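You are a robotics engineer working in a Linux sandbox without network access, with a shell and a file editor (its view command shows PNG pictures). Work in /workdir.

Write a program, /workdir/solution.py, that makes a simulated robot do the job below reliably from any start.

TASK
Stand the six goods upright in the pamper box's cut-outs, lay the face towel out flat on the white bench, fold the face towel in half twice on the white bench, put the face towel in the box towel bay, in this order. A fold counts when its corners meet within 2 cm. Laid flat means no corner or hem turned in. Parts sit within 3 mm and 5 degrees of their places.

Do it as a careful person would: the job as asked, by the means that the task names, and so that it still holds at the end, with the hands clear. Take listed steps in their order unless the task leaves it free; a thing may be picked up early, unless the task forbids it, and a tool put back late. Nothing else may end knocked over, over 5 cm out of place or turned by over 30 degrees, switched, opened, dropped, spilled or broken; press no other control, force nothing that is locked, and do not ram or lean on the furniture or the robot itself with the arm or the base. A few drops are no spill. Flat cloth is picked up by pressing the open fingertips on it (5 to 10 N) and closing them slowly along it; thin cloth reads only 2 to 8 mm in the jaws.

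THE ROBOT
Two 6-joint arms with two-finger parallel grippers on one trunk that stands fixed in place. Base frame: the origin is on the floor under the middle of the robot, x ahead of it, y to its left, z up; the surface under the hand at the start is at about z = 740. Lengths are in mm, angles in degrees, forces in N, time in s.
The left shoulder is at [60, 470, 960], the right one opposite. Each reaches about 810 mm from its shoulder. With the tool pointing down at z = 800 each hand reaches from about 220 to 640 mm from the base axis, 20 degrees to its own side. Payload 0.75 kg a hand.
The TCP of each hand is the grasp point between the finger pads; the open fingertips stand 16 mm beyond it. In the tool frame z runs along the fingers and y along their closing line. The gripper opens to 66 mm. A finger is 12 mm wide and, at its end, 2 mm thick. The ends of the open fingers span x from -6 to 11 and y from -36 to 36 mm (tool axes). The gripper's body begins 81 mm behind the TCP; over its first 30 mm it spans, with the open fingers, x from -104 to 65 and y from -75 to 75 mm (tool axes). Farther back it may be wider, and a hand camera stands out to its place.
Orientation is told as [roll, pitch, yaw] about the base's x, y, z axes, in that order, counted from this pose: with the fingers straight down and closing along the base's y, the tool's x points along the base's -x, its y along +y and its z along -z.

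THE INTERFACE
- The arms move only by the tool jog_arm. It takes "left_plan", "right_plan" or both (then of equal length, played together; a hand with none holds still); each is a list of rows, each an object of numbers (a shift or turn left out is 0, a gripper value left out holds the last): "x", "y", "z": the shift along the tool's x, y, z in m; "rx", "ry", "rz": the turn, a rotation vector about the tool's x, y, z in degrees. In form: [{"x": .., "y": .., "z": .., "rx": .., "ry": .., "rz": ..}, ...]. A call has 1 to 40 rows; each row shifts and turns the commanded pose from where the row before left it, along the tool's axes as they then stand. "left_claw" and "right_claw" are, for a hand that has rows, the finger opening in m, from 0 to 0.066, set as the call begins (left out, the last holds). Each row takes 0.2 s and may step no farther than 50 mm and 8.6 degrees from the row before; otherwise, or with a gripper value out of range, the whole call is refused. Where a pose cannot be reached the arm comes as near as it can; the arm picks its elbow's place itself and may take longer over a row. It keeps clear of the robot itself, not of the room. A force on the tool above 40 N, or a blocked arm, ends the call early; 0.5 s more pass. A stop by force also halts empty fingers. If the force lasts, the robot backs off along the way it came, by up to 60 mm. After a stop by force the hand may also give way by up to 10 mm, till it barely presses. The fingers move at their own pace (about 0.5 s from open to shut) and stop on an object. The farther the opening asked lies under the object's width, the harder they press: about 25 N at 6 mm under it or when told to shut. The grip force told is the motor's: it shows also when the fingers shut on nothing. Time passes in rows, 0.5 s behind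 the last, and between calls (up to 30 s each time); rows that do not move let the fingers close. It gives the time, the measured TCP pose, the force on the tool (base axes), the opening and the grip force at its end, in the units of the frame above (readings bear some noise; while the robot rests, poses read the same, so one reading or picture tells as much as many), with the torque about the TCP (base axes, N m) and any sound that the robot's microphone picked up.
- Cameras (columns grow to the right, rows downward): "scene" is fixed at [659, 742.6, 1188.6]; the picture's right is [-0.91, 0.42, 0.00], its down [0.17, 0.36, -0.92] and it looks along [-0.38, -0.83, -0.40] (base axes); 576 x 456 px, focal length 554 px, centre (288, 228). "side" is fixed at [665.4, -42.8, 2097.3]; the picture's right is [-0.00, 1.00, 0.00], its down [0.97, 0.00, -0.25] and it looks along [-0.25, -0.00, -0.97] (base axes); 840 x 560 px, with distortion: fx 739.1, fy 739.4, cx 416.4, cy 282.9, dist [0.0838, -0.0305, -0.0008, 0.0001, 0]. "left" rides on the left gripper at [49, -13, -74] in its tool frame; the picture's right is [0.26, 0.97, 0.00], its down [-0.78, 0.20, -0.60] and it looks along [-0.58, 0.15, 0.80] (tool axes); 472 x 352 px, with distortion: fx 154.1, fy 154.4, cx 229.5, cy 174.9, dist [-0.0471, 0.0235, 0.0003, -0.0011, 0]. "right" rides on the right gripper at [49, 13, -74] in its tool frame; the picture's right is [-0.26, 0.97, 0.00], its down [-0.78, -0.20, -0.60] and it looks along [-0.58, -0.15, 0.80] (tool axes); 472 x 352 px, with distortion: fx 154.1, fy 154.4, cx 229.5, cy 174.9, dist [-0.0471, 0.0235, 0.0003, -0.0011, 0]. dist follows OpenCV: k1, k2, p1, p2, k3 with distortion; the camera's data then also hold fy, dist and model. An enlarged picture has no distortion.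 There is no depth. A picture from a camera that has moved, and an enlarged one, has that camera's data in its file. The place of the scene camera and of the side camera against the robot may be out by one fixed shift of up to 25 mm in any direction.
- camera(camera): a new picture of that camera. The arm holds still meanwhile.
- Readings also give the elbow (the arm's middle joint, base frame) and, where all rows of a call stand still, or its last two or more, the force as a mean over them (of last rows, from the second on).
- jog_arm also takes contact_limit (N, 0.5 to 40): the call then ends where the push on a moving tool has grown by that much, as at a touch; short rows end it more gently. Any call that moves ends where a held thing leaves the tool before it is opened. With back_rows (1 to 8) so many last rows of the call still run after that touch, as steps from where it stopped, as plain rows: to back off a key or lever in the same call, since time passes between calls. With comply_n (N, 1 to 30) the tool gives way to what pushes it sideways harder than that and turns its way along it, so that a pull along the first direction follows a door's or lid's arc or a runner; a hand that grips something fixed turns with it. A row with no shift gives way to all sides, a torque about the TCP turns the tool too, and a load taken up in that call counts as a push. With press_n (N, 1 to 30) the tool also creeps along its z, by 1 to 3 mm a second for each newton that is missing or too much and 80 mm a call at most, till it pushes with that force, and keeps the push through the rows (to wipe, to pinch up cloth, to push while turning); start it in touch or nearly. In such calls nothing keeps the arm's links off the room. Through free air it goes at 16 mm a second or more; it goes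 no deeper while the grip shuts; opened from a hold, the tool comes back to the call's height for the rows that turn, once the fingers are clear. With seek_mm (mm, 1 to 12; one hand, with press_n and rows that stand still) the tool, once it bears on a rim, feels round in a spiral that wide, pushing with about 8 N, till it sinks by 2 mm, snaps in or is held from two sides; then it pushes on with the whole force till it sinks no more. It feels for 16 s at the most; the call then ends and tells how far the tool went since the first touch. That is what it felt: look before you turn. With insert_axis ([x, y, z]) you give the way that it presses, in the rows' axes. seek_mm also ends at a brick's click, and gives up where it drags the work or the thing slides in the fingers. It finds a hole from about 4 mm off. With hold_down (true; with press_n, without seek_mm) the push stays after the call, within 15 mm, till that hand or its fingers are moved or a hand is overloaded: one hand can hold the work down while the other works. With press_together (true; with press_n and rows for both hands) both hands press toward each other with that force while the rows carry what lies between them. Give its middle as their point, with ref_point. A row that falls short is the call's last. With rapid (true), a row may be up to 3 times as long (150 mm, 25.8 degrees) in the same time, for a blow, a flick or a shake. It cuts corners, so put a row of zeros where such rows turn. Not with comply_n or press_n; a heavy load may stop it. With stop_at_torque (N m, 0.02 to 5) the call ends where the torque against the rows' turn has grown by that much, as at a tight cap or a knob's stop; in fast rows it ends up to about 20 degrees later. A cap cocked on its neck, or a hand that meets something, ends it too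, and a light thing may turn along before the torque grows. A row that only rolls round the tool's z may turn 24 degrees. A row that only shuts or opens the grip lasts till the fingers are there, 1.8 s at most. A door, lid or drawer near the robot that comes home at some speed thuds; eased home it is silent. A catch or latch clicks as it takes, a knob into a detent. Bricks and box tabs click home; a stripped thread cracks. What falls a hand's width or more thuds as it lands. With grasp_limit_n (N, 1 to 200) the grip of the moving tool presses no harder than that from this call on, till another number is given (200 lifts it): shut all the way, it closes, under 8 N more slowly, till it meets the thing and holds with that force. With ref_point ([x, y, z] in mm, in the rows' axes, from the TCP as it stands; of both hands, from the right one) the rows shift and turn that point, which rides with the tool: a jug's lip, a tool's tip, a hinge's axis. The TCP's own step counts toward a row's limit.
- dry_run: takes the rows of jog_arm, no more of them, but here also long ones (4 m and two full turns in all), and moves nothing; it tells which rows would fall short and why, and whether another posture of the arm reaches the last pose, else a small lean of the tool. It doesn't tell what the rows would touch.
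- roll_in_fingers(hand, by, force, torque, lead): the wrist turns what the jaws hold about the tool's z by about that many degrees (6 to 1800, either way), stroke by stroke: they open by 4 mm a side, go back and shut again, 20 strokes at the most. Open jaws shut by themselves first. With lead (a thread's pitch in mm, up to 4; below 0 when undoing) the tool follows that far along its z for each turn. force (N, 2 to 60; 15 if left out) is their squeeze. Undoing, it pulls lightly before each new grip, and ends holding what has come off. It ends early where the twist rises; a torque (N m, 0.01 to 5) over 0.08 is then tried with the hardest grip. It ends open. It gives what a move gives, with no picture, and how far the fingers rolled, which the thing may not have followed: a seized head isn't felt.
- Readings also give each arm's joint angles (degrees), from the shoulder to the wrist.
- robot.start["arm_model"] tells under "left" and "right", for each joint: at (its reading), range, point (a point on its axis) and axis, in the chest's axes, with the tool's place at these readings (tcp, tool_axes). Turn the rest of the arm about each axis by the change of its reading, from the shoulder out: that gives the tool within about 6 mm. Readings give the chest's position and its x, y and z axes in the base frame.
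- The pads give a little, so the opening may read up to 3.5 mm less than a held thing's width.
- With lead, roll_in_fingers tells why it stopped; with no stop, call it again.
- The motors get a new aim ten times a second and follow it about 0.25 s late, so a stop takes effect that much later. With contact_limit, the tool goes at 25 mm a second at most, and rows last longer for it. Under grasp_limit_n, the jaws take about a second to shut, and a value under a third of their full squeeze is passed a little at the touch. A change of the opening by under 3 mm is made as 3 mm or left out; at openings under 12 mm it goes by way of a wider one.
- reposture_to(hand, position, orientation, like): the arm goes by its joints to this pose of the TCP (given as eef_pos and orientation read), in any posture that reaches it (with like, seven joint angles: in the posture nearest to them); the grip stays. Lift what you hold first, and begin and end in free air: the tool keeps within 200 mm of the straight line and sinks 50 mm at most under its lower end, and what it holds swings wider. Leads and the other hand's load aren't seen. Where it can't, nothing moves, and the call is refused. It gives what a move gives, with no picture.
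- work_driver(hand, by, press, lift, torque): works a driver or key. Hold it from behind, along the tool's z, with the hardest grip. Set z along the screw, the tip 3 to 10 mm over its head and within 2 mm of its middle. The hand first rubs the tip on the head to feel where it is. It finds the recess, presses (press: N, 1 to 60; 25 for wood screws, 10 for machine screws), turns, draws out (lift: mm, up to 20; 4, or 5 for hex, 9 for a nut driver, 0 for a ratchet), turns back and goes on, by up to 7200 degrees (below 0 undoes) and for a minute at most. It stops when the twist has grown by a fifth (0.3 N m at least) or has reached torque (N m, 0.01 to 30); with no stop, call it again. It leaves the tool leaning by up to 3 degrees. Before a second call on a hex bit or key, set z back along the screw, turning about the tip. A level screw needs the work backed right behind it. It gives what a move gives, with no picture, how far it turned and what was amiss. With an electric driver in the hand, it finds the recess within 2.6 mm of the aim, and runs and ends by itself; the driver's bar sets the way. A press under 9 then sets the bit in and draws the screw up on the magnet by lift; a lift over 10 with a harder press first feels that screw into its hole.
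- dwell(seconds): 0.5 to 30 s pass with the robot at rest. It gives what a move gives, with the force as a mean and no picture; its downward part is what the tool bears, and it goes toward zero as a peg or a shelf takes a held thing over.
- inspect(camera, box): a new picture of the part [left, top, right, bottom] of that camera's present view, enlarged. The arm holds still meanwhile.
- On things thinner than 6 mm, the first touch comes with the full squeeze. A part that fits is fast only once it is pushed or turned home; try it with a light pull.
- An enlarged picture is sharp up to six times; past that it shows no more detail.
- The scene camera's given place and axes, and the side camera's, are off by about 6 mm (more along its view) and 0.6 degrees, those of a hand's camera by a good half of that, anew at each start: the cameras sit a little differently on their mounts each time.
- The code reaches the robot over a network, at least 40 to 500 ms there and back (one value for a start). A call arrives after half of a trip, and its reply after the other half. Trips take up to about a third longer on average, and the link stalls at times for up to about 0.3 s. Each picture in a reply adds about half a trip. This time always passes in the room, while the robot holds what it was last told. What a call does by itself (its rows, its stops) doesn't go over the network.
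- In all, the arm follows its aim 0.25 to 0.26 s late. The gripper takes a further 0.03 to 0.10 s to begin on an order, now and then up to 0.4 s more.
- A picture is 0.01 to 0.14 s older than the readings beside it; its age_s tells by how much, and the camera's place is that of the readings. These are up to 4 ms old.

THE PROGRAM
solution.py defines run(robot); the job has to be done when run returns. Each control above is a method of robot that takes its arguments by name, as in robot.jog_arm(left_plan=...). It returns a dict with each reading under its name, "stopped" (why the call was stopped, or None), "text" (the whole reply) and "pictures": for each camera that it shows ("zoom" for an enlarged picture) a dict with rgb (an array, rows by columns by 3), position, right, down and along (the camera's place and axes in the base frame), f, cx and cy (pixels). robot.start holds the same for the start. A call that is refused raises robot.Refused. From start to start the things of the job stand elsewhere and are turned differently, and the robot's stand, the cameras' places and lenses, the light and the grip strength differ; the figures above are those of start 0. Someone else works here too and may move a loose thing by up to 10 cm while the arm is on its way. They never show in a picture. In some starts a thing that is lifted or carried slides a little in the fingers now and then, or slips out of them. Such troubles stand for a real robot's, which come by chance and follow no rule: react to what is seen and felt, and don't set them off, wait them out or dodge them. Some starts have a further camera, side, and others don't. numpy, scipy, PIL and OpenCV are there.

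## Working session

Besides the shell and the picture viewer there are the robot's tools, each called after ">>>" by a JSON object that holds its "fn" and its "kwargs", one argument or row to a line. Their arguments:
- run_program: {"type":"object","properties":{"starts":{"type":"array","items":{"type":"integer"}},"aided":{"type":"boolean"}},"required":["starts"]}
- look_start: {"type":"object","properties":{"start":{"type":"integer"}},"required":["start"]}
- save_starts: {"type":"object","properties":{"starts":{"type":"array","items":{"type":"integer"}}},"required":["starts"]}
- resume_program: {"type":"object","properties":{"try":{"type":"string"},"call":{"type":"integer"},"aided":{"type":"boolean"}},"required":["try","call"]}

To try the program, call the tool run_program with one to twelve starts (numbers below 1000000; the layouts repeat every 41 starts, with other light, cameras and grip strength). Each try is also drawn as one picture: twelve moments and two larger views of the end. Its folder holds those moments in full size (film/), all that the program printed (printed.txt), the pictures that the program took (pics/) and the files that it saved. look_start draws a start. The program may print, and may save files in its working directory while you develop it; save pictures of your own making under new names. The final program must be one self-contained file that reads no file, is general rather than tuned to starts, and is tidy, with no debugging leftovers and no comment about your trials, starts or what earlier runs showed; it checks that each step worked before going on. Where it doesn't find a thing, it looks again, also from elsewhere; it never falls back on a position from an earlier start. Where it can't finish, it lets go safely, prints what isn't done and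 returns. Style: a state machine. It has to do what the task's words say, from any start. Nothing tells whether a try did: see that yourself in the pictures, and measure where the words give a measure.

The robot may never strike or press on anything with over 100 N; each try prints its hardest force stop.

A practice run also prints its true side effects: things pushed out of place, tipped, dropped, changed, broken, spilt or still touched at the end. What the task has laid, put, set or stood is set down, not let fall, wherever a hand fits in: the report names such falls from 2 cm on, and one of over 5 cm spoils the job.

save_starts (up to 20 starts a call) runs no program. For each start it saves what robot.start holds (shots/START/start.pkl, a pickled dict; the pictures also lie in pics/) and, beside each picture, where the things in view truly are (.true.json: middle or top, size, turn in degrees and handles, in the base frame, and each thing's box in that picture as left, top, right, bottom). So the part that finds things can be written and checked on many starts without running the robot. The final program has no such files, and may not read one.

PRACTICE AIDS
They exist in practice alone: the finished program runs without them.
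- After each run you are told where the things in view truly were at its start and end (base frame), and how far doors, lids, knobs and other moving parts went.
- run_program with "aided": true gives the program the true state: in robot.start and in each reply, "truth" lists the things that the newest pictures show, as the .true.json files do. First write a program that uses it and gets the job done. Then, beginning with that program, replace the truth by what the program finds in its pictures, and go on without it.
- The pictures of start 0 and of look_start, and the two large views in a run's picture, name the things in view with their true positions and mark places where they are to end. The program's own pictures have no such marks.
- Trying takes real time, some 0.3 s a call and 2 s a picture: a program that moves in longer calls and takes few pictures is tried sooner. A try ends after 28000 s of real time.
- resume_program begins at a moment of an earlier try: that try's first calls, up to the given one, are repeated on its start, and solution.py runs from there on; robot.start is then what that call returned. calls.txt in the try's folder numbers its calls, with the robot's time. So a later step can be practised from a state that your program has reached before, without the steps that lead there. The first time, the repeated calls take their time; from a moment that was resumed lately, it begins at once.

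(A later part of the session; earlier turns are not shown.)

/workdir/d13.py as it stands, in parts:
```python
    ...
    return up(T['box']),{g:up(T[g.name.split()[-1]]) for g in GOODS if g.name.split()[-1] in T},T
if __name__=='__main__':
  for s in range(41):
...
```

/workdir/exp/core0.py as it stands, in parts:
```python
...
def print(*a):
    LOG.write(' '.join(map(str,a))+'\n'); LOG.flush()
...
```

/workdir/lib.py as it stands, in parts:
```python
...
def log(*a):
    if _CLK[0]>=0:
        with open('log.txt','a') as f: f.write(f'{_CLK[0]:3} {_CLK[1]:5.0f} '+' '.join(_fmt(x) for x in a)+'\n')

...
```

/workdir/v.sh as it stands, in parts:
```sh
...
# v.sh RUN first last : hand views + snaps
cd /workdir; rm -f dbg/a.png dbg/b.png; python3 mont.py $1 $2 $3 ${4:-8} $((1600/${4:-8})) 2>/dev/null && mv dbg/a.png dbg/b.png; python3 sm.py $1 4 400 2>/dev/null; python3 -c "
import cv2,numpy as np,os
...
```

```bash
cd /workdir && cat src/10_arm.py src/50_rig.py
```

```text
# ------------------------------------------------------------------ geometry

UP = np.array([0.0, 0.0, 1.0])
FINGERTIPS = np.array([3.4, 0.0, 16.0])


class Trouble(Exception):
    """A step that did not work; the state machine decides how to go on."""


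class GiveUp(Exception):
    """A reason why the job cannot be finished."""


class Stopped(Trouble):
    """A move that the robot ended early."""


def first(entry):
    return entry[0]


def unit(v):
    return np.asarray(v, float) / (np.linalg.norm(v, axis=-1, keepdims=True) + 1e-12)


def wrap(angle, period=360.0):
    return (angle + period / 2) % period - period / 2


def heading(v):
    return float(np.degrees(np.arctan2(v[1], v[0])))


def toward(angle):
    return np.array([np.cos(np.radians(angle)), np.sin(np.radians(angle)), 0.0])


def at_height(p, z):
    return np.array([p[0], p[1], z], float)


def turn(vector):
    return Rotation.from_rotvec(vector, degrees=True).as_matrix()


def turn_vector(matrix):
    return Rotation.from_matrix(matrix).as_rotvec(degrees=True)


def pose(place=(0, 0, 0), axes=None):
    T = np.eye(4)
    T[:3, 3] = place
    if axes is not None:
        T[:3, :3] = axes
    return T


def about(axis, angle):
    """The pose that is turned about axis 0, 1 or 2."""
    c, s = np.cos(np.radians(angle)), np.sin(np.radians(angle))
    i, j = (axis + 1) % 3, (axis + 2) % 3
    T = np.eye(4)
    T[i, i], T[i, j], T[j, i], T[j, j] = c, -s, s, c
    return T


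def inverse(T):
    return pose(-T[:3, :3].T @ T[:3, 3], T[:3, :3].T)


def apply(T, points):
    return np.asarray(points, float) @ T[:3, :3].T + T[:3, 3]


def shifted(T, shift):
    return pose(T[:3, 3] + shift, T[:3, :3])


def nudge(change):
    """The pose made of a shift and a turn vector."""
    return pose(change[:3], turn(change[3:]))


def difference(A, B):
    """The shift and the turn vector that lead from A to B, in the axes of A."""
    change = inverse(A) @ B
    return np.concatenate([change[:3, 3], turn_vector(change[:3, :3])])


def upright(place, yaw):
    return pose(place) @ about(2, yaw)


def yaw_of(T):
    return heading(T[:2, 0])


def lean_of(T):
    return float(np.degrees(np.arccos(np.clip(T[2, 2], -1, 1))))


def blend(A, B, share):
    part = turn(turn_vector(B[:3, :3] @ A[:3, :3].T) * share)
    return pose(A[:3, 3] + share * (B[:3, 3] - A[:3, 3]), part @ A[:3, :3])


def tool(place, facing, tilt=0.0):
    """A tool pose whose camera looks along `facing`; with tilt the fingers point that way too."""
    return pose(place) @ about(2, facing) @ about(1, 180 - tilt)


def tips_at(place, facing, lean=0.0, way=0.0):
    """The tool pose that has the fingertips at a place, leaning so that they point toward `way`."""
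    return pose(place, turn(lean * toward(way - 90))) @ tool([0, 0, 0], facing) @ pose(-FINGERTIPS)


# ------------------------------------------------------------------ arms


def told_pose(picture):
    axes = Rotation.from_matrix(np.transpose([picture["right"], picture["down"], picture["along"]]))
    return pose(picture["position"], axes.as_matrix())


class Lens:
    """How points in a camera's frame map to its pixels."""

    def __init__(self, picture):
        self.size = np.array(np.shape(picture["rgb"])[1::-1])
        self.focal = np.array([picture["f"], picture.get("fy", picture["f"])])
        self.centre = np.array([picture["cx"], picture["cy"]])
        self.dist = np.array(picture.get("dist", np.zeros(5)), float)

    def project(self, points):
        x, y = np.moveaxis(points[..., :2] / np.maximum(points[..., 2:], 1e-3), -1, 0).clip(-9, 9)
        k1, k2, p1, p2, k3 = self.dist
        r2 = np.minimum(x * x + y * y, 4)
        scale = 1 + r2 * (k1 + r2 * (k2 + r2 * k3))
        bent = [x * scale + 2 * p1 * x * y + p2 * (r2 + 2 * x * x), y * scale + p1 * (r2 + 2 * y * y) + 2 * p2 * x * y]
        return np.stack(bent, -1) * self.focal + self.centre

    def rays(self, pixels):
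        flat = (np.reshape(pixels, (-1, 1, 2)) - self.centre) / self.focal
        straight = cv2.undistortPoints(flat, np.eye(3), self.dist)[:, 0]
        return unit(np.column_stack([straight, np.ones(len(straight))]))


class Arm:
    """Kinematics and state of one arm.

    The joints are: azimuth, lean of the upper arm, bend of the elbow, roll of the forearm, pitch
    and roll of the wrist. They truly stand `offsets` away from where the motors read them. `goal`
    is the true pose that is wanted and `aim` what the robot was told to get there.
    """

    def __init__(self, name, start):
        model = start["arm_model"][name]
        points = np.array(model["point"]) + start["chest position"]
        self.name = name
        self.side = 1 if name == "left" else -1
        self.shoulder = points[1]
        self.upper = np.linalg.norm(points[3] - points[1])
        self.fore = np.linalg.norm(points[5] - points[3])
        self.hand = np.linalg.norm(np.array(model["tcp"]) - model["point"][5])
        self.offsets = np.zeros(6)
        self.read(start)
        self.camera = self.camera_as_told = inverse(self.reading) @ told_pose(start["pictures"][name])
        self.lens = Lens(start["pictures"][name])
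        self.halt()
        used = [0, 1, 3, 4, 5, 6]
        zero = np.array(model["at"])[used] - self.joints(self.reading)
        zero[[0, 3, 5]] = 0
        self.limits = np.array(model["range"])[used] - zero[:, None]

    def read(self, reply):
        angles = Rotation.from_euler("xyz", reply[self.name + "_orientation"], degrees=True)
        self.reading = pose(reply[self.name + "_eef_pos"], angles.as_matrix()) @ about(1, 180)
        self.force = np.array(reply[self.name + "_contact_force"])
        self.opening = reply[self.name + "_gripper_width"]
        self.squeeze = reply[self.name + "_grip_force"]

    def forward(self, q):
        elbow = upright(self.shoulder, q[0]) @ about(1, q[1]) @ pose(UP * self.upper)
        wrist = elbow @ about(1, q[2]) @ pose(UP * self.fore)
        return wrist @ about(2, q[3]) @ about(1, q[4]) @ about(2, q[5]) @ pose(UP * self.hand)

    def wrist(self, T):
        return T[:3, 3] - self.hand * T[:3, 2] - self.shoulder

    def forearm(self, T):
        """Points from the wrist toward the elbow."""
        azimuth, lean = self.joints(T)[:2]
        elbow = apply(about(2, azimuth) @ about(1, lean), UP * self.upper)
        return self.shoulder + np.linspace(self.wrist(T), elbow, 6)[:4]

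    def joints(self, T):
        w = self.wrist(T)
        a, b, d = self.upper, self.fore, np.linalg.norm(w)
        bend = np.arccos(np.clip((d * d - a * a - b * b) / (2 * a * b), -1, 1))
        lean = np.arctan2(np.hypot(w[0], w[1]), w[2]) - np.arctan2(b * np.sin(bend), a + b * np.cos(bend))
        R = (about(2, heading(w)) @ about(1, np.degrees(lean + bend)))[:3, :3].T @ T[:3, :3]
        rest = np.arctan2(R[1, 2], R[0, 2]), np.arccos(np.clip(R[2, 2], -1, 1)), np.arctan2(R[2, 1], -R[2, 0])
        return np.array([heading(w), *np.degrees([lean, bend, *rest])])

    def ease(self, T):
        """Degrees by which the pose stays off joint limits, a straight elbow and a straight wrist."""
        q = self.joints(T) - self.offsets
        room = np.minimum(q - self.limits[:, 0], self.limits[:, 1] - q).min()
        beyond = max(0.0, np.linalg.norm(self.wrist(T)) - self.upper - self.fore)
        return min(room - 3, (q[2] - 18) / 2, q[4] - 15, 100 - abs(q[3])) - beyond

    def within_reach(self, T):
        """The pose, drawn toward the shoulder if the elbow would have to be straight."""
        w = self.wrist(T)
        most = np.sqrt(max((self.upper + self.fore - 6) ** 2 - w[2] ** 2, 1))
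        return shifted(T, -toward(heading(w)) * max(0.0, np.hypot(w[0], w[1]) - most))

    def reaching(self, place, facing, least=0):
        """The pose with the fingertips at a place that leans outward no more than the reach demands."""
        tried = []
        for lean in range(least, 60, 5):
            T = tips_at(place, facing, lean, self.bearing(place))
            tried.append((self.ease(T), T))
            if tried[-1][0] > 4:
                break
        return max(tried, key=first)[1]

    def leg(self, A, B):
        """The way from A to B as a function of the share gone; wide turns go the way the joints can."""
        a, b = self.joints(A), self.joints(B)
        if abs(b[5] - a[5]) < 100:
            return lambda share: blend(A, B, share)
        return lambda share: pose(blend(A, B, share)[:3, 3], self.forward(a + share * (b - a))[:3, :3])

    def bearing(self, place):
        return heading(np.asarray(place)[:2] - self.shoulder[:2])

    def distance(self, place):
        return float(np.linalg.norm(np.asarray(place)[:2] - self.shoulder[:2]))

    def truly(self, reading):
        return self.forward(self.joints(reading) + self.offsets)

    @property
    def now(self):
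        return self.truly(self.reading)

    @property
    def tips(self):
        return apply(self.now, FINGERTIPS)

    def halt(self):
        self.aim, self.goal = self.reading, self.now
        self.trim, self.slack = np.zeros(6), np.zeros(6)

    def command(self, T, press=0.0):
        """The aim for the next goal: each joint is told to lead by what weight and friction take away."""
        q = self.joints(self.within_reach(T))
        lever = self.distance(T[:3, 3] - 100 * T[:3, 2]) / 1000
        lead = np.array([0.15, 0.26 - lever + press, -0.11, 0.2, 0.27, 0.22])
        play = np.array([0.28, 3.6 * lever - 0.13, 0.9, 0.36, 0.48, 0.45])
        self.slack = np.clip(self.slack + 5 * (q - self.joints(self.within_reach(self.goal))), -play, 0)
        self.goal = T
        return self.within_reach(self.forward(q - self.offsets + lead + self.slack + self.trim))

    def learn(self, gain=1.0):
        """Make later aims allow for what the joints now lack, in free air."""
        lack = self.joints(self.within_reach(self.goal)) - self.joints(self.now)
        self.trim = (self.trim + gain * lack).clip(-1.2, 1.2)


def row(before, after):
    values = difference(before, after) / [1000, 1000, 1000, 1, 1, 1]
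    return dict(zip(("x", "y", "z", "rx", "ry", "rz"), map(float, values)))

# ------------------------------------------------------------------ moving and looking


class Rig:
    """The robot's controls, in true poses."""

    def __init__(self, robot):
        self.robot = robot
        self.left, self.right = self.arms = [Arm(name, robot.start) for name in ("left", "right")]

    def take(self, reply):
        for arm in self.arms:
            arm.read(reply)
        return reply

    def play(self, paths, claws=None, **options):
        """Send {arm: aims}, all equally many."""
        aims = {arm: [arm.aim] for arm in paths}
        for step in zip(*paths.values()):
            parts = max(rows_for(aims[arm][-1], aim, 49, 8.4) for arm, aim in zip(paths, step))
            for arm, aim in zip(paths, step):
                aims[arm] += [blend(aims[arm][-1], aim, (k + 1) / parts) for k in range(parts)]
        for begin in range(0, len(aims[arm]) - 1, 40):
            call = {arm.name + "_claw": float(np.clip(width, 0, 66)) / 1000 for arm, width in (claws or {}).items()}
            for arm in paths:
                part = aims[arm][begin:begin + 41]
                call[arm.name + "_plan"] = [row(*pair) for pair in zip(part, part[1:])]
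                arm.aim = part[-1]
            reply = self.take(self.robot.jog_arm(**call, **options))
            if reply["stopped"] or "out of reach" in reply["text"]:
                for arm in paths:
                    arm.halt()
                raise Stopped(reply["stopped"] or "a pose is out of reach")

    def move(self, routes, speed=30.0, claws=None, press=0.0, **options):
        """Take each arm of {arm: true poses} along straight lines through its poses, leg by leg together.

        The speed is in mm a row. With `press` the shoulder leads downward by so many degrees more.
        """
        paths = {arm: [] for arm in routes}
        for ends in zip(*routes.values()):
            legs = {arm: arm.leg(arm.goal, end) for arm, end in zip(routes, ends)}
            count = max(rows_for(way(s), way(s + 0.2), speed / 5, 1.0) for way in legs.values() for s in (0, 0.4, 0.8))
            steps = np.arange(1, count + 1) / count
            for arm, way in legs.items():
                paths[arm] += [arm.command(way(s), press) for s in steps - 0.08 * np.sin(2 * np.pi * steps)]
        self.play(paths, claws, **options)

    def travel(self, targets, height, speed=30.0, claws=None):
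        """Go to {arm: true pose}, and sideways only at this height or above it."""
        routes = {}
        for arm, T in targets.items():
            routes[arm] = [shifted(end, UP * max(0.0, height - end[2, 3])) for end in (arm.goal, T)] + [T]
            arm.trim = np.zeros(6)
        self.move(routes, speed, claws)

    def shift(self, arm, by, speed=20.0, **options):
        self.move({arm: [shifted(arm.goal, by)]}, speed, **options)

    def grip(self, claws, **options):
        self.play({arm: [arm.aim] * 3 for arm in claws}, claws, **options)

    def correct(self, arms, tolerance, tries=2):
        """Work off what the soft joints leave between the goals and where the tools are."""
        for _ in range(tries):
            astray = [arm for arm in arms if np.linalg.norm(arm.goal[:3, 3] - arm.now[:3, 3]) > tolerance]
            if not astray:
                return
            for arm in astray:
                arm.learn()
            self.play({arm: [arm.command(arm.goal)] for arm in astray})

    def resync(self, *arms):
        """Tell the arms, which are in free air, their aims anew."""
        for arm in arms:
            arm.halt()
            angles = Rotation.from_matrix((arm.aim @ about(1, -180))[:3, :3]).as_euler("xyz", degrees=True)
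            self.take(self.robot.reposture_to(hand=arm.name, position=arm.aim[:3, 3].tolist(), orientation=angles.tolist()))

    def look(self, arm, at=None):
        """A picture of the hand's camera, enlarged round the points `at` if given."""
        if at is None:
            picture = self.robot.camera(camera=arm.name)["pictures"][arm.name]
        else:
            pixels = arm.lens.project(apply(inverse(arm.now @ arm.camera), at))
            size = arm.lens.size
            half = size * np.clip((np.ptp(pixels, axis=0) / size).max(), 0.2, 1) / 2
            middle = np.clip((pixels.min(0) + pixels.max(0)) / 2, half, size - half)
            box = [int(round(edge)) for edge in (*(middle - half), *(middle + half))]
            picture = self.robot.inspect(camera=arm.name, box=box)["pictures"]["zoom"]
        arm.reading = told_pose(picture) @ inverse(arm.camera_as_told)
        return View(picture, arm)


def rows_for(A, B, shift, angle):
    """How many rows lead from A to B if each may shift and turn so far."""
    sizes = np.linalg.norm(difference(A, B).reshape(2, 3), axis=1)
    return max(1, int(np.ceil((sizes / [shift, angle]).max())))
```

```bash
cd /workdir && cat src/30_view.py src/45_cloth.py && cat > vw.py <<'EOF'
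import pickle,sys,cv2,numpy as np,re
def views(run):
    out=[]
    with open(f'runs/{run}/views.pkl','rb') as f:
        while True:
            try: out.append(pickle.load(f))
            except EOFError: return out
def call_of(run,tag):
    return [int(l.split()[0]) for l in open(f'runs/{run}/log.txt') if tag in l]
def img(v): return cv2.imdecode(v['png'],1)[:,:,::-1]
def mont(ims,n,path='dbg/a.png'):
    h,w=ims[0].shape[:2];ims=[cv2.resize(i,(w,h)) for i in ims];ims+=[np.zeros_like(ims[0])]*(-len(ims)%n)
    cv2.imwrite(path,np.vstack([np.hstack(ims[i:i+n]) for i in range(0,len(ims),n)]))
if __name__=='__main__':
    ims=[]
    for r in sys.argv[2:]:
        c=call_of(r,sys.argv[1])
        if not c: continue
        v=[v for v in views(r) if v['call']<=c[-1]][-1];i=img(v).copy();print(i.shape);i=cv2.resize(i,(560,418));cv2.putText(i,r,(5,20),0,.6,(0,0,255),2);ims.append(i)
    mont(ims,3)
EOF
python3 vw.py "before stow" 051_start13 051_start14 051_start16 051_start20 051_start25 051_start27
```

```text
# ------------------------------------------------------------------ pictures


def sample(image, pixels):
    """The image at pixel positions, counted from its corner."""
    flat = (np.reshape(pixels, (-1, 2)) - 0.5).astype(np.float32)
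    rows = -(-len(flat) // 1000)
    table = np.resize(flat, (rows, 1000, 2))
    values = cv2.remap(image, table, None, cv2.INTER_LINEAR, borderMode=cv2.BORDER_REPLICATE)
    return values.reshape(rows * 1000, -1)[:len(flat)].reshape(np.shape(pixels)[:-1] + image.shape[2:])


class View:
    """One picture of a hand camera."""

    def __init__(self, picture, arm):
        self.arm, self.reading, self.opening = arm, arm.reading, arm.opening
        self.rgb = np.asarray(picture["rgb"])
        self.lens = Lens(picture)
        self.smooth = cv2.GaussianBlur(self.rgb.astype(np.float32), (0, 0), 0.6)
        white = cv2.GaussianBlur(cv2.dilate(self.smooth.max(2), np.ones((25, 25))), (0, 0), 10) + 20
        red, green, blue = cv2.split(self.smooth / white[..., None])
        self.tones = cv2.merge([(red + green + blue) / 3, 1.5 * (red - green), 1.5 * (blue - green)])
        self.locate()

    def locate(self):
        self.hand = self.arm.truly(self.reading)
        self.eye = self.hand @ self.arm.camera

    def project(self, points):
        return self.lens.project((np.asarray(points, float) - self.eye[:3, 3]) @ self.eye[:3, :3])

    def ground(self, pixels, z):
        rays = self.lens.rays(pixels) @ self.eye[:3, :3].T
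        return self.eye[:3, 3] + rays * (z - self.eye[2, 3]) / np.minimum(rays[:, 2:], -0.02)

    def inside(self, pixels, border=2):
        return ((pixels > border) & (pixels < self.lens.size - border)).all(-1)

    def unhidden(self, points, others=(), margin=1.5):
        """Which points are in the picture and behind neither the fingers nor the other (shape, pose)s."""
        free = self.inside(self.project(points))
        for shape, T in [(fingers(self.opening), self.hand), *others]:
            back = inverse(T)
            free[free] = ~hidden(apply(back, points[free]), apply(back, self.eye[:3, 3]), shape.solids, margin)
        return free

    @cached_property
    def colours(self):
        """Logarithmic brightness, redness and blueness of each pixel against the bench's white."""
        grid = np.stack(np.meshgrid(*[np.linspace(3, n - 3, 40) for n in self.lens.size]), -1).reshape(-1, 2)
        spots = self.ground(grid, BENCH)
        on_bench = (abs(spots[:, 0] - 560) < 280) & (abs(spots[:, 1]) < 600)
        logs = np.log(self.smooth + 8)
        red, green, blue = cv2.split(logs)
        colours = cv2.merge([logs.max(2), red - green, blue - green])
        found = sample(colours, grid[on_bench] if on_bench.sum() > 50 else grid)
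        found = found[(found[:, 0] > np.percentile(found[:, 0], 90) - 0.5) & (abs(found[:, 1] - 0.03) < 0.25)]
        return colours - (np.median(found, 0) if len(found) else np.float32([5.2, 0, 0]))

    @cached_property
    def teal(self):
        """Positive where a pixel has the towel's colour."""
        _, red, blue = cv2.split(self.colours)
        strong = cv2.blur(((red < -0.27) & (abs(blue) < 0.13)).astype(np.float32), (31, 31)) > 0.02
        return np.where(strong, np.minimum(-0.14 - red, 0.13 - abs(blue - 0.02)), -0.1).astype(np.float32)

    def edges(self, shape, T, others=()):
        """The shape's edge points that should show: own points, pixels, normals in the picture, light."""
        points, along, light = shape.seen_from(apply(inverse(T), self.eye[:3, 3]))
        world = apply(T, points)
        pixels = self.project(world)
        keep = self.inside(pixels) if others is None else self.unhidden(world, others)
        normals = unit(self.project(apply(T, points + 0.1 * along)) - pixels)[:, ::-1] * [1, -1]
        light = np.sign(((self.project(apply(T, points + 0.1 * light)) - pixels) * normals).sum(1).round(9))
        return points[keep], pixels[keep], normals[keep], light[keep]

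    def contrast(self, pixels, normals, light, gap=1.0):
        """How clearly the picture changes across these pixels."""
        step = sample(self.tones, pixels + gap * normals) - sample(self.tones, pixels - gap * normals)
        return np.where(light == 0, np.linalg.norm(step, axis=-1), np.maximum(step[..., 0] * light, 0))

    def nearest_edges(self, pixels, normals, light, window):
        """For each pixel the clearest near edge along its normal, and how much to trust it."""
        steps = np.arange(-window - 0.5, window + 0.6, 0.5)
        lines = pixels[:, None] + steps[:, None] * normals[:, None]
        strength = self.contrast(lines, normals[:, None], light[:, None]) * self.inside(lines, 1)
        before, here, after = strength[:, :-2], strength[:, 1:-1], strength[:, 2:]
        merit = (here >= before) * (here > after) * here / (here + 0.1) * np.exp(-(steps[1:-1] / window) ** 2)
        best = np.arange(len(pixels)), merit.argmax(1)
        before, here, after = before[best], here[best], after[best]
        fine = (0.25 * (after - before) / np.maximum(2 * here - before - after, 1e-6)).clip(-0.25, 0.25)
        trust = np.clip((here - 0.02) / 0.04, 0, 1) * (merit[best] > 0)
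        return pixels + (steps[1:-1][best[1]] + fine)[:, None] * normals, trust


def fit(shape, start, views, spread, windows=(8, 5, 3, 2), others=()):
    """Move a shape until its edges lie on those in the views.

    `spread` tells how far it may stray from `start` in each of its six freedoms. Gives the pose,
    the share of its edge points that were met, and their number.
    """
    spread = np.array(spread, float)
    free = np.flatnonzero(spread)
    change = np.zeros(6)
    for window in windows:
        matches = []
        for view in views:
            points, pixels, normals, light = view.edges(shape, start @ nudge(change), others)
            if len(points):
                matches.append((view, points, normals, *view.nearest_edges(pixels, normals, light, window)))
        if not matches:
            return start, 0.0, 0
        trust = np.concatenate([match[4] for match in matches])

        def misses(change):
            T = start @ nudge(change)
            return np.concatenate([((v.project(apply(T, p)) - found) * n).sum(1) for v, p, n, found, _ in matches])

        miss = misses(change)
        slopes = np.transpose([(misses(change + 0.01 * np.eye(6)[k]) - miss) / 0.01 for k in free])
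        move = np.zeros(len(free))
        for scale in np.array([0.6, 0.4, 0.3, 0.2, 0.2, 0.2]) * window:
            weight = trust / (1 + ((miss + slopes @ move) / scale) ** 2) / (0.5 * window) ** 2
            firm = (slopes.T * weight) @ slopes + np.diag(spread[free] ** -2)
            move = -np.linalg.solve(firm, slopes.T @ (weight * miss) + change[free] / spread[free] ** 2)
        change[free] += move
    met = trust * (abs(misses(change)) < 0.8)
    return start @ nudge(change), float(met.mean()), int(met.sum())
# ------------------------------------------------------------------ finding the towel

SIDE, LAYER = 297.0, 6.0


class Tip:
    """A sharp point of the towel's outline, with the heading that leads from it into the cloth."""

    def __init__(self, place, inward, merit):
        self.place, self.inward, self.merit = at_height(place, BENCH), inward, merit

    def moved(self, T):
        return Tip(apply(T, self.place), self.inward + yaw_of(T), self.merit)


class Outline:
    """The towel's outline at height z round a place, as far as all the views agree on it.

    Its points run anticlockwise, 1 mm apart; `sure` tells which of them are edges of the cloth
    rather than of the views.
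    """

    def __init__(self, views, place, reach, z=BENCH + 3):
        chart = Chart(place[:2] - reach, place[:2] + reach, max(0.5, reach / 200))
        seen, bare = np.zeros((2, *chart.spots.shape[:2]), bool)
        for view in views:
            teal, shown = chart.paint(view, view.teal, z)
            seen |= shown
            bare |= shown & (teal < 0)
        loops = cv2.findContours((seen & ~bare).astype(np.uint8), cv2.RETR_EXTERNAL, cv2.CHAIN_APPROX_NONE)[0]
        loop = max(loops, key=cv2.contourArea, default=np.zeros((1, 1, 2), np.int32))
        self.area = cv2.contourArea(loop) * chart.cell ** 2
        if self.area < 400:
            raise Trouble("the towel is not to be seen")
        cells = loop[:, 0, ::-1]
        sure = cv2.dilate(bare.astype(np.uint8), np.ones((3, 3)))[cells[:, 0], cells[:, 1]]
        points = gaussian_filter1d(chart.low + chart.cell * cells, 1.5, axis=0, mode="wrap")
        along = np.concatenate([[0], np.linalg.norm(np.diff(points, axis=0), axis=1).cumsum()])
        steps = np.arange(0, along[-1], 1.0)
        self.points = np.transpose([np.interp(steps, along, values) for values in (*points.T, np.full(len(along), BENCH))])
        self.sure = np.interp(steps, along, sure) > 0.5
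        moments = cv2.moments(self.points[:, :2].astype(np.float32))
        self.middle = np.array([moments["m10"], moments["m01"], BENCH * moments["m00"]]) / moments["m00"]

    def tips(self):
        """The places where two straight edges meet sharply at about a right angle."""
        def at(step):
            return np.roll(self.points, -step, 0)

        ahead, behind = unit(at(16) - at(4)), unit(at(-16) - at(-4))
        sine = np.cross(ahead, behind)[:, 2]
        angle = np.degrees(np.arctan2(sine, (ahead * behind).sum(1)))
        meet = at(4) + ahead * (np.cross(at(-4) - at(4), behind)[:, 2] / np.maximum(sine, 0.1))[:, None]
        blunt = np.linalg.norm(meet - self.points, axis=1)
        bent = abs(np.cross(ahead, at(10) - at(4))[:, 2]) + abs(np.cross(behind, at(-10) - at(-4))[:, 2])
        merit = np.exp(-((angle - 90) / 35) ** 2 - (blunt / 4) ** 2 - (bent / 2) ** 2)
        merit *= minimum_filter1d(self.sure, 25, mode="wrap")
        peaks = np.flatnonzero((merit > 0.1) & (merit == maximum_filter1d(merit, 25, mode="wrap")))
        return [Tip(meet[k], heading(ahead[k] + behind[k]), merit[k]) for k in peaks]

    def bulges(self):
        """The places that stand out farthest from the middle, as tips of little merit."""
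        far = np.linalg.norm(self.points - self.middle, axis=1)
        inward = np.roll(self.points, 30, 0) + np.roll(self.points, -30, 0) - 2 * self.points
        return [Tip(self.points[k], heading(inward[k]), 0.07) for k in np.flatnonzero(far == maximum_filter1d(far, 81, mode="wrap"))]

    def line(self, a, b, band):
        """The straight edge that runs within a band from a to b, as a point and a direction."""
        point, way, length = (a + b) / 2, unit(b - a), np.linalg.norm(b - a)
        points = self.points[self.sure & (abs((self.points - point) @ way) < length / 2)]
        for width in (band, max(band / 2, 2), max(band / 4, 2)):
            points = points[abs(np.cross(way, points - point)[:, 2]) < width]
            if len(points) < 0.3 * length:
                raise Trouble("an edge of the towel is not straight")
            x, y, *point = cv2.fitLine(points[:, :2].astype(np.float32), cv2.DIST_HUBER, 1, 0.01, 0.01)[:, 0]
            point, way = at_height(point, BENCH), np.array([x, y, 0.0]) * np.sign(x * way[0] + y * way[1])
        return point, way

    def corners(self):
        """Where its four sides meet, anticlockwise from the near right one."""
        box = level(cv2.boxPoints(cv2.minAreaRect(self.points[:, :2].astype(np.float32))), BENCH)
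        box = sorted(box, key=lambda corner: wrap(heading(corner - box.mean(0))))
        sides = [self.line(0.92 * a + 0.08 * b, 0.08 * a + 0.92 * b, 30) for a, b in zip(box, np.roll(box, -1, 0))]
        return np.array([crossing(sides[k - 1], sides[k]) for k in range(4)])


def crossing(one, other):
    (p, u), (q, v) = one, other
    return p + u * np.cross(q - p, v)[2] / np.cross(u, v)[2]


def find_tips(views, place):
    """The tips that lie on the bench: those that different views put at the same place."""
    found = [tip for view in views for tip in Outline([view], place, 260).tips()]
    tips = []
    for tip in sorted(found, key=lambda tip: -tip.merit):
        same = [other for other in found if np.linalg.norm(other.place - tip.place) < 7]
        if all(np.linalg.norm(other.place - tip.place) > 12 for other in tips):
            inward = heading(sum(other.merit * toward(other.inward) for other in same))
            tips.append(Tip(tip.place, inward, sum(other.merit for other in same) / len(views)))
    return tips
(351, 472, 3)
(351, 472, 3)
(351, 472, 3)
(351, 472, 3)
(351, 472, 3)
(351, 472, 3)
```

View /workdir/dbg/a.png

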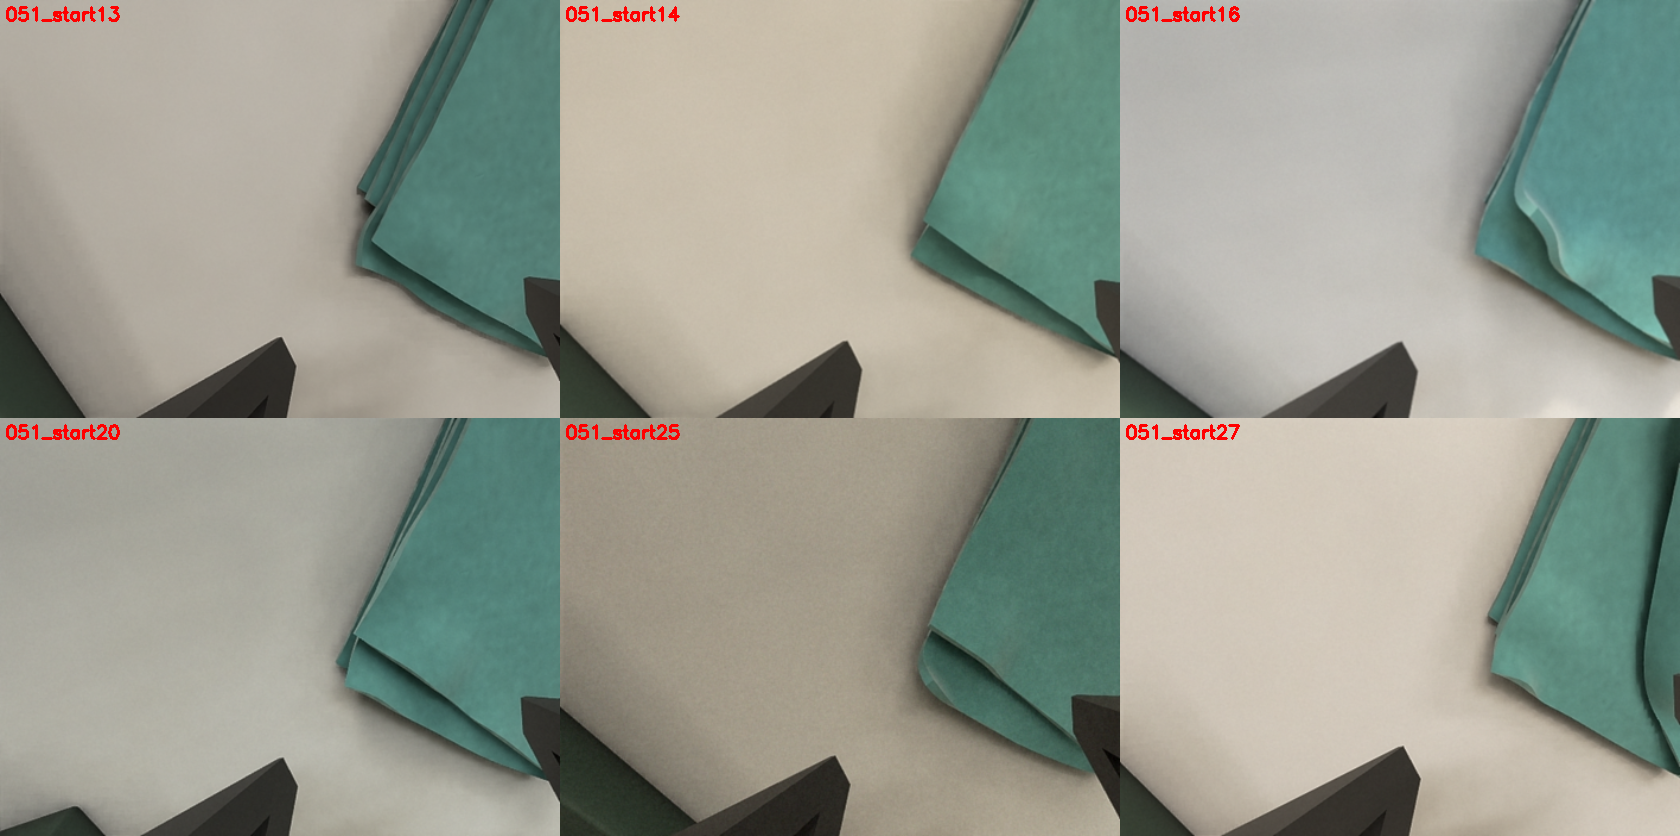

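```bash
cd /workdir && python3 - <<'EOF'
import cv2,glob,numpy as np
from vw import mont
ims=[]
for s in (13,14,20,25):
    fs=sorted(glob.glob(f'runs/051_start{s}/**/s*_over.jpg',recursive=True))[-1:]+sorted(glob.glob(f'runs/051_start{s}/**/s*_fold2.jpg',recursive=True))[-1:]
    for f in fs:
        i=cv2.resize(cv2.imread(f),(800,500));cv2.putText(i,str(s),(5,20),0,.7,(0,0,255),2);ims.append(i[50:450])
mont(ims,2)
EOF
```

```text
(no output)
```

View /workdir/dbg/a.png

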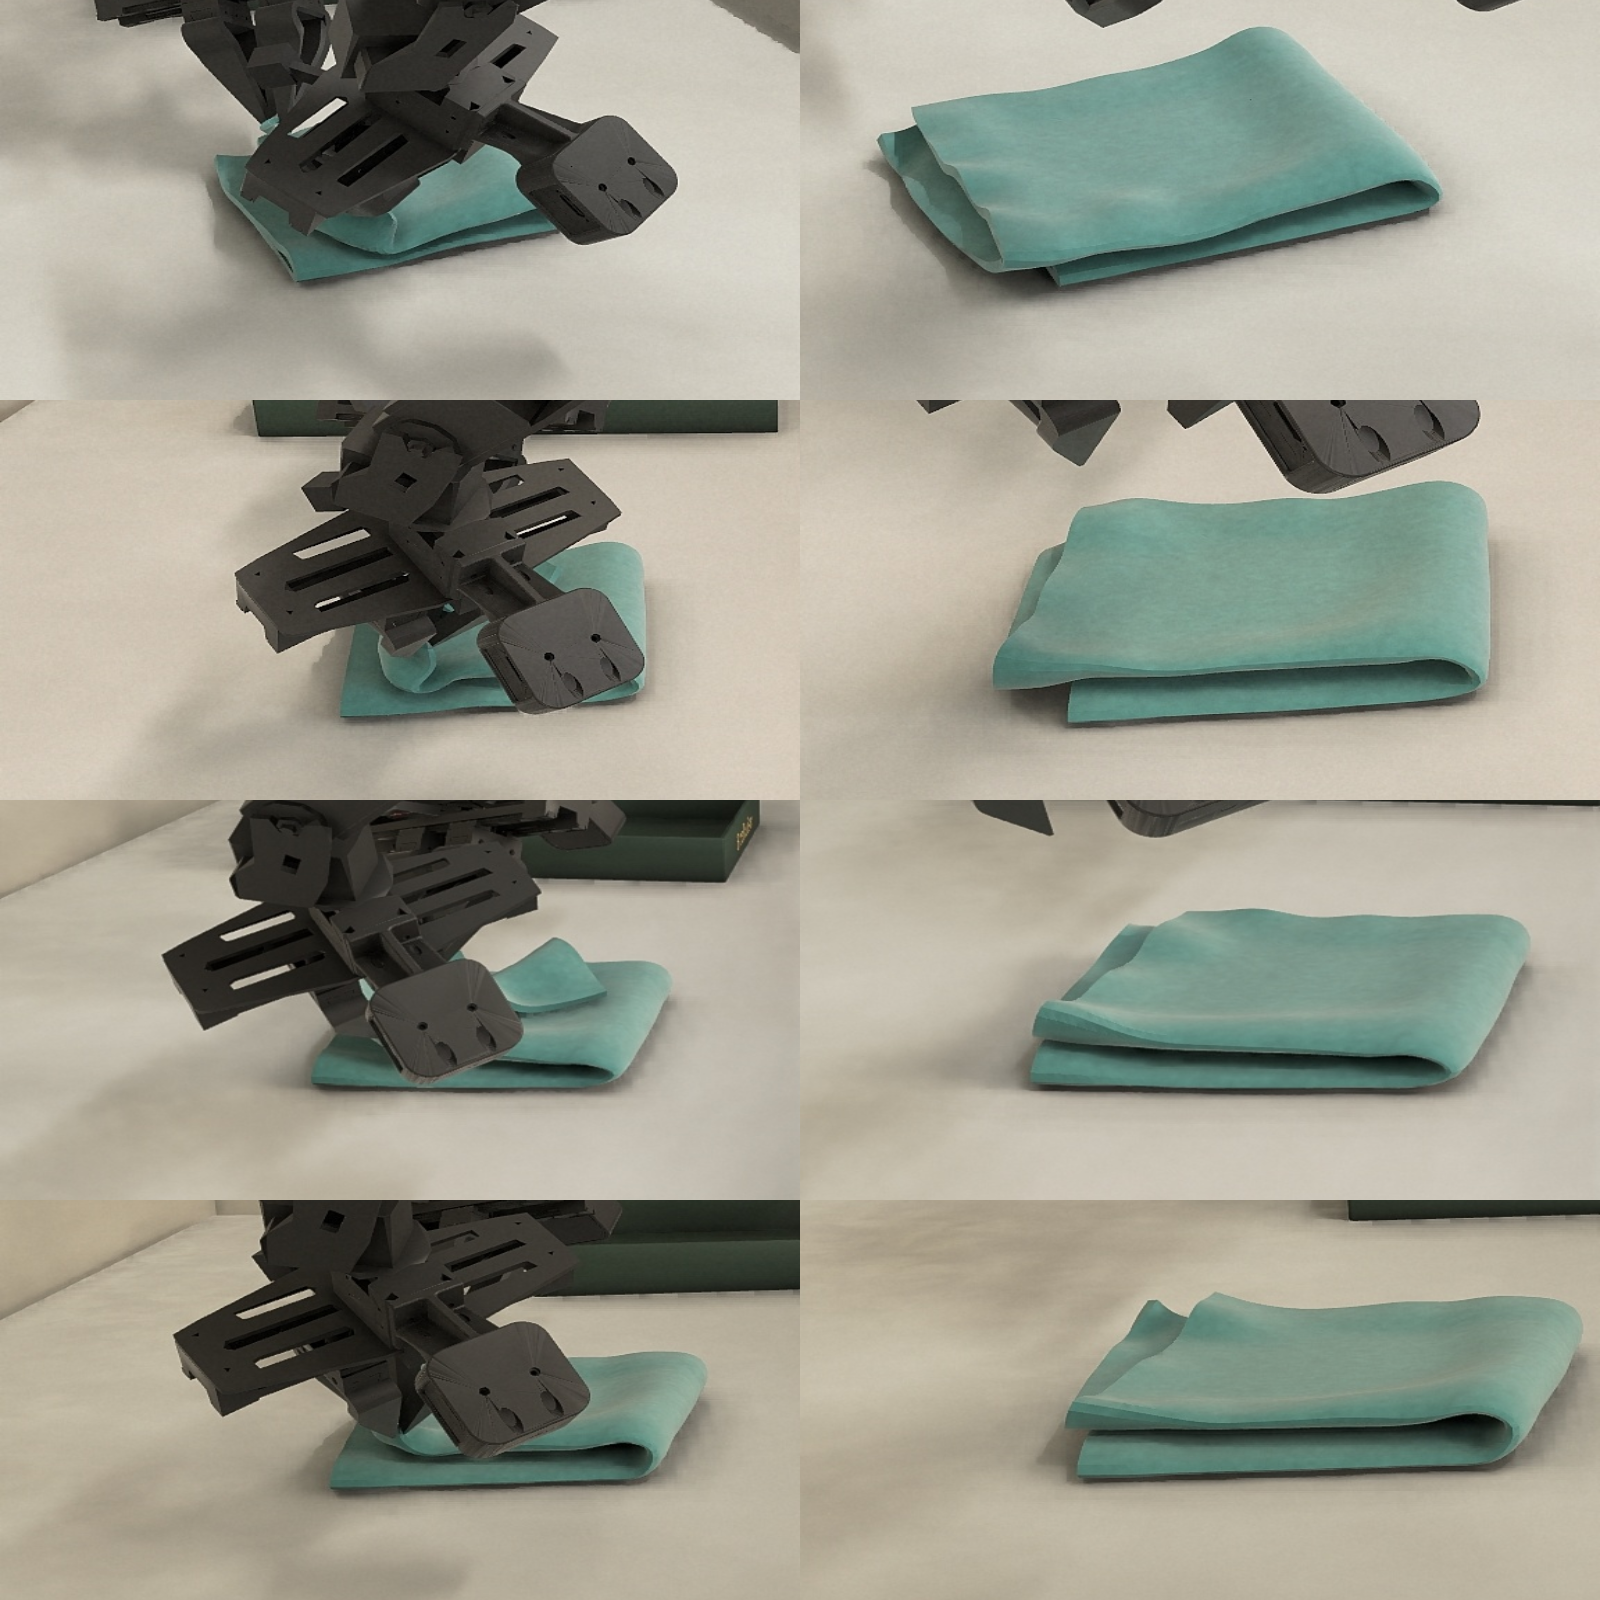

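```bash
cd /workdir && cat exp/r.py exp/p.py exp/log.py build.sh ed.py; for s in 13 20 25 27 17; do grep -E "== (fold|stow)|down" runs/051_start$s/log.txt | tail -6 | cut -c1-160; done
```

```text
def run(robot):
    job,_=load_state(robot,RUN,CALL);_JOB[0]=job
    for k,v in dict(towel_place=np.array([400.0,280.0,BENCH]),open_side=0.,looks=0,ironed=0,folds=0,troubles=0,way_down=None,look_again=job.inspect_towel).items():
        if not hasattr(job,k): setattr(job,k,v)
    try: job.work(getattr(job,FROM or _))
    except _Until: pass
RUN,CALL,FROM,UNTIL='047_start12',400,'fold_again',None
import time as _t
_LOG=[]
def _fmt(a):
    if isinstance(a,np.ndarray) and a.shape==(4,4): return f'[{a[0,3]:.1f} {a[1,3]:.1f} {a[2,3]:.1f} yaw {yaw_of(a):.1f} lean {lean_of(a):.1f}]'
    if isinstance(a,(np.ndarray,list,tuple)):
        try: return str(np.round(np.array(a,float),2).tolist()).replace(',','')
        except Exception: return str(a)
    return f'{a:.2f}' if isinstance(a,(float,np.floating)) else str(a)
_CLK=[0,0]
def log(*a):
    if _CLK[0]>=0:
        with open('log.txt','a') as f: f.write(f'{_CLK[0]:3} {_CLK[1]:5.0f} '+' '.join(_fmt(x) for x in a)+'\n')
#!/bin/sh
# build.sh final -> tidy solution.py ; build.sh [extra.py ...] -> solution.py with logging
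cd /workdir
python3 - "$@" <<'P'
import glob,sys,re
parts=[open(f).read().strip('\n') for f in sorted(glob.glob('src/*.py'))]
s=parts[0]+'\n\n'+'\n\n\n'.join(parts[1:])+'\n'
lg=open('exp/log.py').read()
open('lib.py','w').write(s+lg+'\n_CLK[0]=-1\n')
if sys.argv[1:]==['final']: s=re.sub(r'(?m)^\s*log\(.*\n','',s) if False else ''.join(l for l in s.splitlines(True) if not l.lstrip().startswith('log('))
else:
    s+='\n\n'+lg+open('exp/hook.py').read()
    for f in sys.argv[1:]: s+='\n\n'+open(f).read()
open('solution.py','w').write(s)
compile(s,'solution.py','exec')
P
import re
def sub(path,a,b,n=1):
    s=open(path).read()
    assert s.count(a)>=1,(path,a[:60])
    if n==1: assert s.count(a)==1,(path,a[:60],s.count(a))
    open(path,'w').write(s.replace(a,b))
def between(path,a,b,new):
    s=open(path).read();i=s.index(a);j=s.index(b,i+1);open(path,'w').write(s[:i]+new+s[j:])
337   599 down ('left', '[0.73 -2.06 2.77]', '[-4.6 6.5 14.1]') ('right', '[-0.05 1.85 3.82]', '[-4.0 -6.1 14.5]')
357   649 down ('left', '[-1.47 0.13 -5.51]', '[-1.1 -0.1 4.2]')
372   677 == stow 
379   688 down ('right', '[-3.02 -2.39 -1.24]', '[-6.4 -5.4 14.2]')
414   755 down ('right', '[-1.17 0.69 -4.23]', '[2.0 0.5 4.3]')
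434   831 down ('right', '[-2.6 -0.26 -5.87]', '[-1.7 -1.6 3.1]')
342   646 down ('left', '[-0.39 1.47 -7.14]', '[-2.2 2.9 4.3]')
360   683 == fold 
367   697 down ('left', '[2.2 -1.59 3.56]', '[-1.8 4.5 11.1]') ('right', '[1.41 0.25 2.75]', '[-4.9 -6.8 12.1]')
388   747 down ('left', '[-1.02 0.06 -6.21]', '[1.3 -1.8 3.3]')
403   777 == stow 
410   790 down ('right', '[-1.05 -1.19 -1.98]', '[-1.4 -1.7 13.3]')
317   629 down ('left', '[-0.22 3.07 -4.98]', '[1.4 -1.5 2.9]')
333   660 == fold 
340   675 down ('left', '[1.21 -0.76 3.96]', '[-3.4 5.8 13.7]') ('right', '[-0.08 0.53 4.12]', '[-5.3 -7.8 13.8]')
361   735 down ('left', '[0.11 2.09 -5.56]', '[1.0 -1.4 4.2]')
376   768 == stow 
383   781 down ('right', '[-1.82 -2.04 -0.66]', '[-3.0 -4.6 16.6]')
365   742 down ('left', '[0.05 1.86 -3.91]', '[2.7 -4.8 3.3]')
380   769 == fold 
387   783 down ('left', '[0.51 -3.7 5.15]', '[-4.7 7.6 16.1]') ('right', '[-1.29 2.11 5.46]', '[-5.4 -6.8 15.7]')
408   834 down ('left', '[-2.12 0.81 -7.75]', '[-1.9 1.7 3.9]')
422   863 == stow 
429   876 down ('right', '[-6.09 -1.68 -0.35]', '[-12.4 -10.9 19.0]')
273   497 down ('left', '[-0.53 1.12 -5.4]', '[2.8 -2.4 3.5]')
289   525 == fold 
296   539 down ('left', '[-0.33 -1.75 3.5]', '[-3.6 8.1 15.6]') ('right', '[0.74 2.86 3.55]', '[-5.6 -6.3 13.5]')
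317   587 down ('left', '[-1.88 0.48 -5.45]', '[0.5 -0.4 3.7]')
333   621 == stow 
340   637 down ('right', '[-2.57 -2.1 -1.75]', '[-7.7 -6.1 11.8]')
```

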